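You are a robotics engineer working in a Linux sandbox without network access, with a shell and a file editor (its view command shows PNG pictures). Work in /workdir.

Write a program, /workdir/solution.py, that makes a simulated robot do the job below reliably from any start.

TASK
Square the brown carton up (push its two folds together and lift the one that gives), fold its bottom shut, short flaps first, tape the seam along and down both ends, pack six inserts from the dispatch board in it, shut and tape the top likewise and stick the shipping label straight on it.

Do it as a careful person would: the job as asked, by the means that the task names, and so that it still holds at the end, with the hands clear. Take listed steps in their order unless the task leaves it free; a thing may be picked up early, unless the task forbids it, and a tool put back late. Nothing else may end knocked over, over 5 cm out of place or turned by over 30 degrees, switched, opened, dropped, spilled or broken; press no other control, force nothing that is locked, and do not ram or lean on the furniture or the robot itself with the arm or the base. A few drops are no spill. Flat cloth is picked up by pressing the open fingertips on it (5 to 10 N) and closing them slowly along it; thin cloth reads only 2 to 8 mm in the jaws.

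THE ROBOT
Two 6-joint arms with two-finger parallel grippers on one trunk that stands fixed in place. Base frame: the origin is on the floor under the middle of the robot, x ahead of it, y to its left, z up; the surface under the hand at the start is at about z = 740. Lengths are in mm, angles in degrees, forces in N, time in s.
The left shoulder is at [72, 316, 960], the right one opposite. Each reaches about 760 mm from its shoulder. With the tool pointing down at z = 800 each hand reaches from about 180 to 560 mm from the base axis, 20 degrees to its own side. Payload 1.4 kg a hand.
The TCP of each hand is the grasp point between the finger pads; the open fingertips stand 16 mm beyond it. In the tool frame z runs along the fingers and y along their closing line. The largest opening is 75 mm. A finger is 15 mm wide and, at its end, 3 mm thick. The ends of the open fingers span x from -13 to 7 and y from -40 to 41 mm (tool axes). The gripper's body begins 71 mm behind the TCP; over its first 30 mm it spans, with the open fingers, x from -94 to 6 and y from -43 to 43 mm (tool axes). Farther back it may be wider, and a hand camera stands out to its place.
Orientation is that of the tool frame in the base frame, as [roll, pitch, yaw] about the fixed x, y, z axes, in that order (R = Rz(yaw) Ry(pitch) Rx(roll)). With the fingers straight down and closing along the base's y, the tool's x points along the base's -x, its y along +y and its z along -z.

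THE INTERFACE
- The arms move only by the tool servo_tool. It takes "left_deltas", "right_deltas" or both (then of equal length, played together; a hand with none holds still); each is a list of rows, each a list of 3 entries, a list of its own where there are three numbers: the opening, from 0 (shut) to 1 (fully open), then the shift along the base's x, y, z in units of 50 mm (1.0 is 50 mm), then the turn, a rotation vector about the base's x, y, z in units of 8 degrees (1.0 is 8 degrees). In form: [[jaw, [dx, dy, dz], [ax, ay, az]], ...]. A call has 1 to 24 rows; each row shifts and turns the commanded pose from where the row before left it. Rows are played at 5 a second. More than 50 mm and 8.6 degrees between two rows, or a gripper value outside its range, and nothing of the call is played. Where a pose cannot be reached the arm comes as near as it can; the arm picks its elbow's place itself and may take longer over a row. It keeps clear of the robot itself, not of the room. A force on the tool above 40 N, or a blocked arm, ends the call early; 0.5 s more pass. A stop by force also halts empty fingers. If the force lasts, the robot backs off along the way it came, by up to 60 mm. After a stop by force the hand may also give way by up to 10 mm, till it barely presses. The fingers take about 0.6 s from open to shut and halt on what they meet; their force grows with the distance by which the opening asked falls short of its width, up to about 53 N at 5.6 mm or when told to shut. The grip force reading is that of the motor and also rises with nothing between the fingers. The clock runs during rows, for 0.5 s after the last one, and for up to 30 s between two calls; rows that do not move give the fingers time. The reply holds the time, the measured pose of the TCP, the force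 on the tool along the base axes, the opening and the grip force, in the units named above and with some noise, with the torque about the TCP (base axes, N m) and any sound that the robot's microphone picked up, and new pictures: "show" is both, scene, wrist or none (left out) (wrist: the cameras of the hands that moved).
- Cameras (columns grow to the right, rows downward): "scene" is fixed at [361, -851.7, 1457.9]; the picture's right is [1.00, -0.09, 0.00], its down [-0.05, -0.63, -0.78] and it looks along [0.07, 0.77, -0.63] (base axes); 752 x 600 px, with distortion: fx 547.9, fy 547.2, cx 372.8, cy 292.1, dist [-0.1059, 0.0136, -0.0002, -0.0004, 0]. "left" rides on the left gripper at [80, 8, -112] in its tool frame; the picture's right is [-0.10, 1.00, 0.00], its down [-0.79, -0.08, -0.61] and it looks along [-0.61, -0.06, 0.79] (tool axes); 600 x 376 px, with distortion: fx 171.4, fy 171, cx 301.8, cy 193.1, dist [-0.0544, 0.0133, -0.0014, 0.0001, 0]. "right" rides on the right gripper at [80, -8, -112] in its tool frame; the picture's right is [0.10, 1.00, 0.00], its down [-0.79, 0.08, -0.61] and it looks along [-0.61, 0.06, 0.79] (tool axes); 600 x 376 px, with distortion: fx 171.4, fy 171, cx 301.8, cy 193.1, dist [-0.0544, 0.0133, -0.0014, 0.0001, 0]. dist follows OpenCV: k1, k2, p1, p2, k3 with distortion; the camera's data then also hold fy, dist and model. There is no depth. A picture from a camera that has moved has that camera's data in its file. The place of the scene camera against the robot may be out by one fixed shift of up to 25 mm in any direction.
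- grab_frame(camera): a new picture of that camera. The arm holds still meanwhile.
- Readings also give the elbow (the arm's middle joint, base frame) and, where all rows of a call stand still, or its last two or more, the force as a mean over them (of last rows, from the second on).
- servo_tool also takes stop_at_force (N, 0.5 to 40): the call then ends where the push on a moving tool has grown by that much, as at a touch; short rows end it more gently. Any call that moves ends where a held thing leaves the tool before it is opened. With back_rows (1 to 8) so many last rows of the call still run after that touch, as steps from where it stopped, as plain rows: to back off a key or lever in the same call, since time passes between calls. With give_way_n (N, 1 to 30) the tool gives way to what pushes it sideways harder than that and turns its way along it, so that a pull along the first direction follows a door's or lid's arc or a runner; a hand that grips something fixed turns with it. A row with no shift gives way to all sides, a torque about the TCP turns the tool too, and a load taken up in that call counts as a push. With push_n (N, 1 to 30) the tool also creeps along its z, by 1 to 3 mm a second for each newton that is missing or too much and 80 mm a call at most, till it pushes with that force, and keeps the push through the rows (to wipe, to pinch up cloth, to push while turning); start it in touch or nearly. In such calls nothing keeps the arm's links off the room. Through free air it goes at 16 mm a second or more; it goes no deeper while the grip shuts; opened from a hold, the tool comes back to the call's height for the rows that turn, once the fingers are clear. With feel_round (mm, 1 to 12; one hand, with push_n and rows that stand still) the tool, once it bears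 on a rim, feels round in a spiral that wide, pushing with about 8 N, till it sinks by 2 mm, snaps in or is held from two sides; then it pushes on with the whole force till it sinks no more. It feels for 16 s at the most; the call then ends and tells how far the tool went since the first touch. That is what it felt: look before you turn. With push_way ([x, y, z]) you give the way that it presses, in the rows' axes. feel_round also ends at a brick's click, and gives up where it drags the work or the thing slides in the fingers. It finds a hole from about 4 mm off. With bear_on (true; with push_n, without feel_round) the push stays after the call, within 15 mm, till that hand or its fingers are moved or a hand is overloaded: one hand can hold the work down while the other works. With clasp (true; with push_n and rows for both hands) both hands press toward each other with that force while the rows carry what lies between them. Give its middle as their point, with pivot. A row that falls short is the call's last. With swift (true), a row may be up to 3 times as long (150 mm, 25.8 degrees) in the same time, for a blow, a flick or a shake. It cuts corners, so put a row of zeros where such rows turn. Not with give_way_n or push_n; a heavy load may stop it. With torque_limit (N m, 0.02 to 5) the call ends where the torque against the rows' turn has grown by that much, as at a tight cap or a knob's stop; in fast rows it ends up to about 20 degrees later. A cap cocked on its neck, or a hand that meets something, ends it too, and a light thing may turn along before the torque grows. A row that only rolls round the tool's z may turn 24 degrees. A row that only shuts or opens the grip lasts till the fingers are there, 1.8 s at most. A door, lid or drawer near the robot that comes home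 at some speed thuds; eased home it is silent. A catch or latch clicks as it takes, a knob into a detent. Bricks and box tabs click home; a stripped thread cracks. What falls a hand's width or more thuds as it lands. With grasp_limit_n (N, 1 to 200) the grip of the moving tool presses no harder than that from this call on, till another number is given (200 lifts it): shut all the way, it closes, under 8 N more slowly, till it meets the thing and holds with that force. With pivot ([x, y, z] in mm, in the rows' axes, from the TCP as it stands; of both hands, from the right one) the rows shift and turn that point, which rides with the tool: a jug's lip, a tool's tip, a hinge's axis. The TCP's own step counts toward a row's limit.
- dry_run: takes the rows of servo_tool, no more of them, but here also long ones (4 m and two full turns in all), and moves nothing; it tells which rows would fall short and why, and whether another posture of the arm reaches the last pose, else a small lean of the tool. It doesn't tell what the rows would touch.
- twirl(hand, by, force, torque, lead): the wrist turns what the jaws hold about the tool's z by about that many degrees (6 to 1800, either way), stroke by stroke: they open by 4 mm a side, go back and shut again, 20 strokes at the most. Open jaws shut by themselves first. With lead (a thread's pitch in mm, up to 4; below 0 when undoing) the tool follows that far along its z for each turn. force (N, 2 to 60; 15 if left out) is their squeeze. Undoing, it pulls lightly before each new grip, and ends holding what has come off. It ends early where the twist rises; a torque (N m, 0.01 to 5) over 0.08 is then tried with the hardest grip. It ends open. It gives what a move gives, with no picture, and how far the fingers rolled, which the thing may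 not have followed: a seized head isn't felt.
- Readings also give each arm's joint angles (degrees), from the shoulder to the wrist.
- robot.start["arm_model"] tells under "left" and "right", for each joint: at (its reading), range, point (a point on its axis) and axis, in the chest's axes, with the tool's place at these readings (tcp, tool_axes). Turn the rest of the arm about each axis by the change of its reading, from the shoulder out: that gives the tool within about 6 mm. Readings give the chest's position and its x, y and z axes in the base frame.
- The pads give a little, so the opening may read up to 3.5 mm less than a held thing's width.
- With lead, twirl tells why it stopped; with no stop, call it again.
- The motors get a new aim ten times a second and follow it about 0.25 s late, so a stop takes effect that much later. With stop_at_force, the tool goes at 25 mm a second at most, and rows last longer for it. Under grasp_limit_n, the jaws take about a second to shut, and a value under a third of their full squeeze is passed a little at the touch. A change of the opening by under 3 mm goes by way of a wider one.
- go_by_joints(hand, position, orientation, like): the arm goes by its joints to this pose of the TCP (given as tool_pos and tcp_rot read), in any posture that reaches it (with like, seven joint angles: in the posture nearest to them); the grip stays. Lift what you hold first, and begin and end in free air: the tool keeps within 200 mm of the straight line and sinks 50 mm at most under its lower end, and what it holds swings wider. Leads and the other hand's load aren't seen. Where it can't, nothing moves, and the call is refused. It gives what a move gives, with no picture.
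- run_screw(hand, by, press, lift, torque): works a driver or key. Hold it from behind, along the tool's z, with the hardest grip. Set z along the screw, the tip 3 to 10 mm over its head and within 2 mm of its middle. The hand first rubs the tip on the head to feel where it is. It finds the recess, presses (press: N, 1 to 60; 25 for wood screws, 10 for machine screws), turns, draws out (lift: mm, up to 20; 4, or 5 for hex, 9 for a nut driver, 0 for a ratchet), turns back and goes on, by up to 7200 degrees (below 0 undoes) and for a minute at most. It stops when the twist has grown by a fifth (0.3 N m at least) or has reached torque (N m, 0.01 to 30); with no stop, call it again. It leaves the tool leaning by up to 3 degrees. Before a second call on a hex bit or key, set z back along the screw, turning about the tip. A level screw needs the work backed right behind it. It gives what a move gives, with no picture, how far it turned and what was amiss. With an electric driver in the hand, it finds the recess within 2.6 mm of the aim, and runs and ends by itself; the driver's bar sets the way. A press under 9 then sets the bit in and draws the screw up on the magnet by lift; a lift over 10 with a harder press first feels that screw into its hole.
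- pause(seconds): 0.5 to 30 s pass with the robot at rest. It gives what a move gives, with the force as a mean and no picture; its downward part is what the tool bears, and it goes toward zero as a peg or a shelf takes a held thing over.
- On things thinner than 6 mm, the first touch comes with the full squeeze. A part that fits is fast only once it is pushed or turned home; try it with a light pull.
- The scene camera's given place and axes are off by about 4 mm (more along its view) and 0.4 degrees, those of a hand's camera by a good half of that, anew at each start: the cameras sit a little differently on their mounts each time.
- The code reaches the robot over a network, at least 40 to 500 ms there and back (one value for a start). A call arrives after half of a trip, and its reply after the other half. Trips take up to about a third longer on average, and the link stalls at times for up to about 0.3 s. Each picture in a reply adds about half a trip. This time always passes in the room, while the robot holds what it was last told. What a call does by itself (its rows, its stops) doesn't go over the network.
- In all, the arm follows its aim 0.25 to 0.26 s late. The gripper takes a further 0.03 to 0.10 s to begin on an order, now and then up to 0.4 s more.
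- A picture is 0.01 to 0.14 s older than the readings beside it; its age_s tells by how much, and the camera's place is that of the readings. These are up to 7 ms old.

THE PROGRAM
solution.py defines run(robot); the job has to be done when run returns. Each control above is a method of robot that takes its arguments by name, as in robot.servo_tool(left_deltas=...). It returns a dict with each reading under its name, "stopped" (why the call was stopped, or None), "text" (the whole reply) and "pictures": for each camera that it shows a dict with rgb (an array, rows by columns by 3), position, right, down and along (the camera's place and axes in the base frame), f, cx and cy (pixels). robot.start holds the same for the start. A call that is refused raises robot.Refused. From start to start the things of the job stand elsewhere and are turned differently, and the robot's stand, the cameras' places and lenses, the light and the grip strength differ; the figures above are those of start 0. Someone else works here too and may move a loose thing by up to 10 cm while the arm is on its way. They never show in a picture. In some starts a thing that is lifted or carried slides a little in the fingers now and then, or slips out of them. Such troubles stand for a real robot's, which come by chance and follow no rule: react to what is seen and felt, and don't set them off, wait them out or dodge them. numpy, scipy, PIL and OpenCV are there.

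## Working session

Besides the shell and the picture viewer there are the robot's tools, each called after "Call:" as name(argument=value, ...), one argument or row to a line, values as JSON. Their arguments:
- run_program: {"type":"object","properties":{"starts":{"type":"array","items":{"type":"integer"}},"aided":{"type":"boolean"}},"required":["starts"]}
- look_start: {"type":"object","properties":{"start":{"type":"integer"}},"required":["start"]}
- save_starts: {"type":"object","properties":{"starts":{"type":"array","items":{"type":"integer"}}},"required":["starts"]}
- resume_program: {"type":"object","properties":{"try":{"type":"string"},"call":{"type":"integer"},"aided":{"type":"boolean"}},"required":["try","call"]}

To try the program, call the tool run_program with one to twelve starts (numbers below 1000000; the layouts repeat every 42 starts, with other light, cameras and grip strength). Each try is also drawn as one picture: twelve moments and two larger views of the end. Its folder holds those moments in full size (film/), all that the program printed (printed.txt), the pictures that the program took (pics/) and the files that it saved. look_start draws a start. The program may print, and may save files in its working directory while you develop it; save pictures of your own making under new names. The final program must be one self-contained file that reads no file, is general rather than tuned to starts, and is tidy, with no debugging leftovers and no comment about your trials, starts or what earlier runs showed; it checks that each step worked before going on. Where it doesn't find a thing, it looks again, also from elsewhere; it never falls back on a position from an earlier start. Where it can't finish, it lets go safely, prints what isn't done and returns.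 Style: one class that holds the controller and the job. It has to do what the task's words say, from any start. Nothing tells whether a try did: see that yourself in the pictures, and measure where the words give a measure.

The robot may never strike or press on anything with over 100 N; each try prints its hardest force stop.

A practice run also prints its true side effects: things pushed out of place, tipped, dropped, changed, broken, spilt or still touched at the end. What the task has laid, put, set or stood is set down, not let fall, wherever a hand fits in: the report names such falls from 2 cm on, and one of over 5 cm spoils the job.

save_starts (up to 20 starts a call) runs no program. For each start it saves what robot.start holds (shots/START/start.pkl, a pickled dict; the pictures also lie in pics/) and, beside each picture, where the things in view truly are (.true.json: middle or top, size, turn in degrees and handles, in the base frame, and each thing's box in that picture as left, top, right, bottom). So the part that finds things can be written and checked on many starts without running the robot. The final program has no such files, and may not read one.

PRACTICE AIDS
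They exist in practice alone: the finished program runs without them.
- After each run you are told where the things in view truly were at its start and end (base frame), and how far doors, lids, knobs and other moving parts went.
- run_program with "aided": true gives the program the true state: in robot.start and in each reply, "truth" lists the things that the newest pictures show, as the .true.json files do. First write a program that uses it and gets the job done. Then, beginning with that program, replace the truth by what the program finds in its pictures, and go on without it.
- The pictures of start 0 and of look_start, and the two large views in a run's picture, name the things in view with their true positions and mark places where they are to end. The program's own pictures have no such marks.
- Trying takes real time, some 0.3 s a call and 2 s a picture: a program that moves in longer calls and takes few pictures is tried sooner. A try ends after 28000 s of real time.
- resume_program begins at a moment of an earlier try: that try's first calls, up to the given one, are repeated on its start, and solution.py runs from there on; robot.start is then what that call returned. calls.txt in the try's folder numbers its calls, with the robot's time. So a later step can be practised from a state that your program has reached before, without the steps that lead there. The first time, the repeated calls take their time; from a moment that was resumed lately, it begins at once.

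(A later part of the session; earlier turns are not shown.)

View /tmp/m.png

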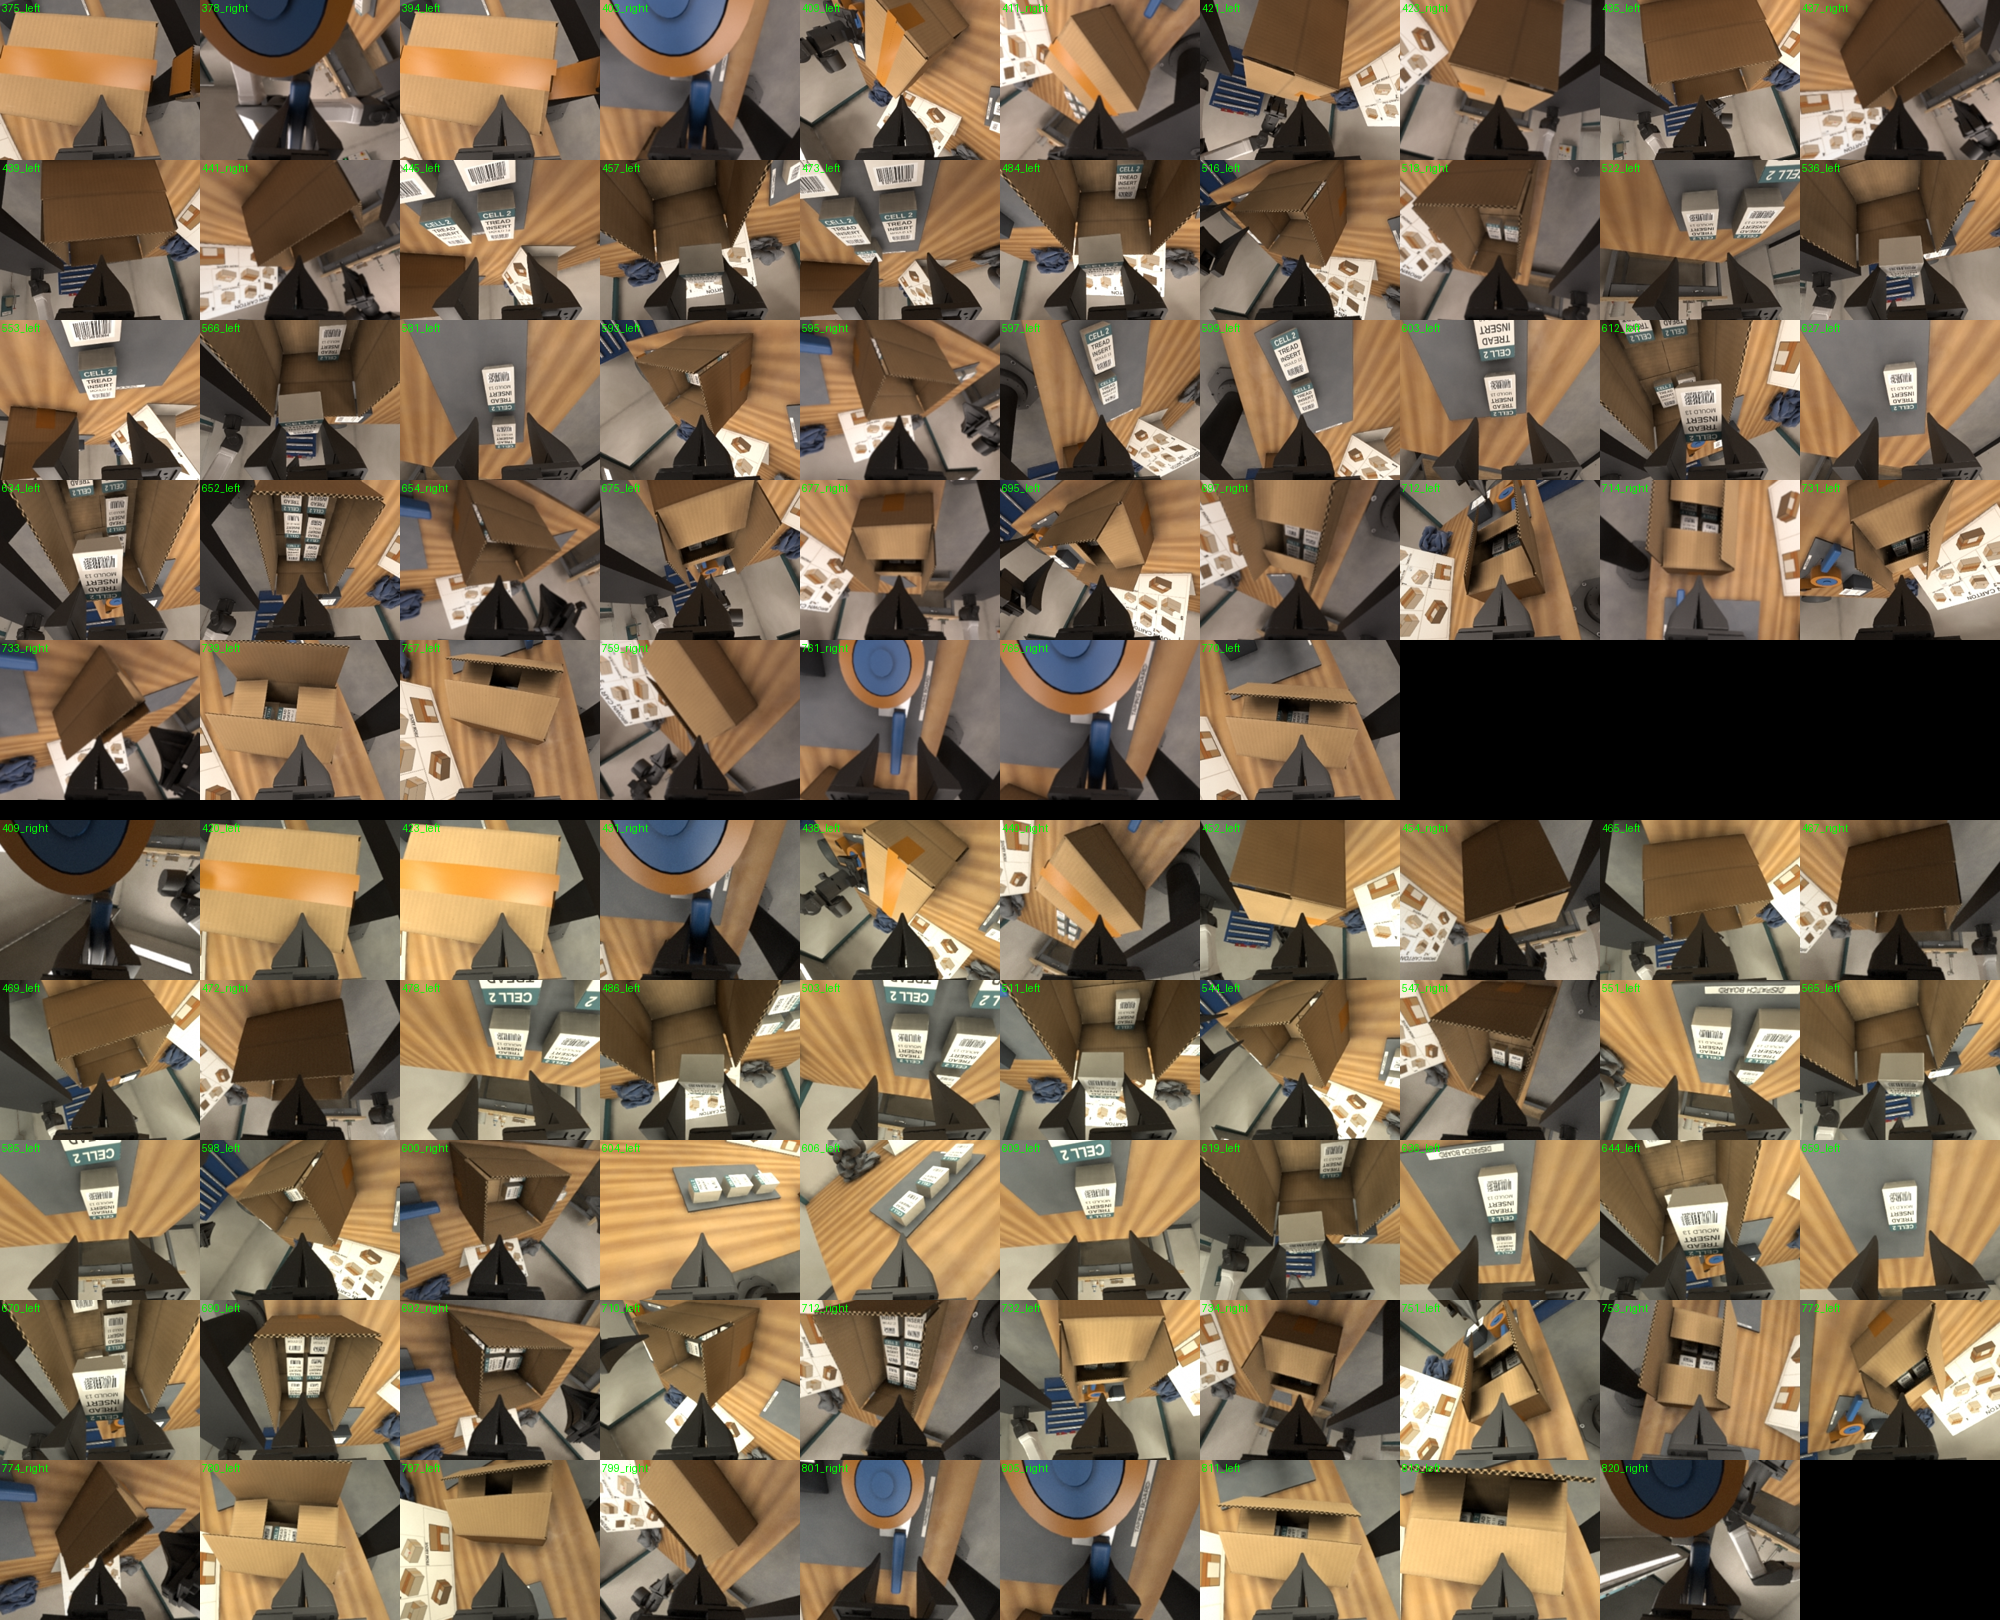

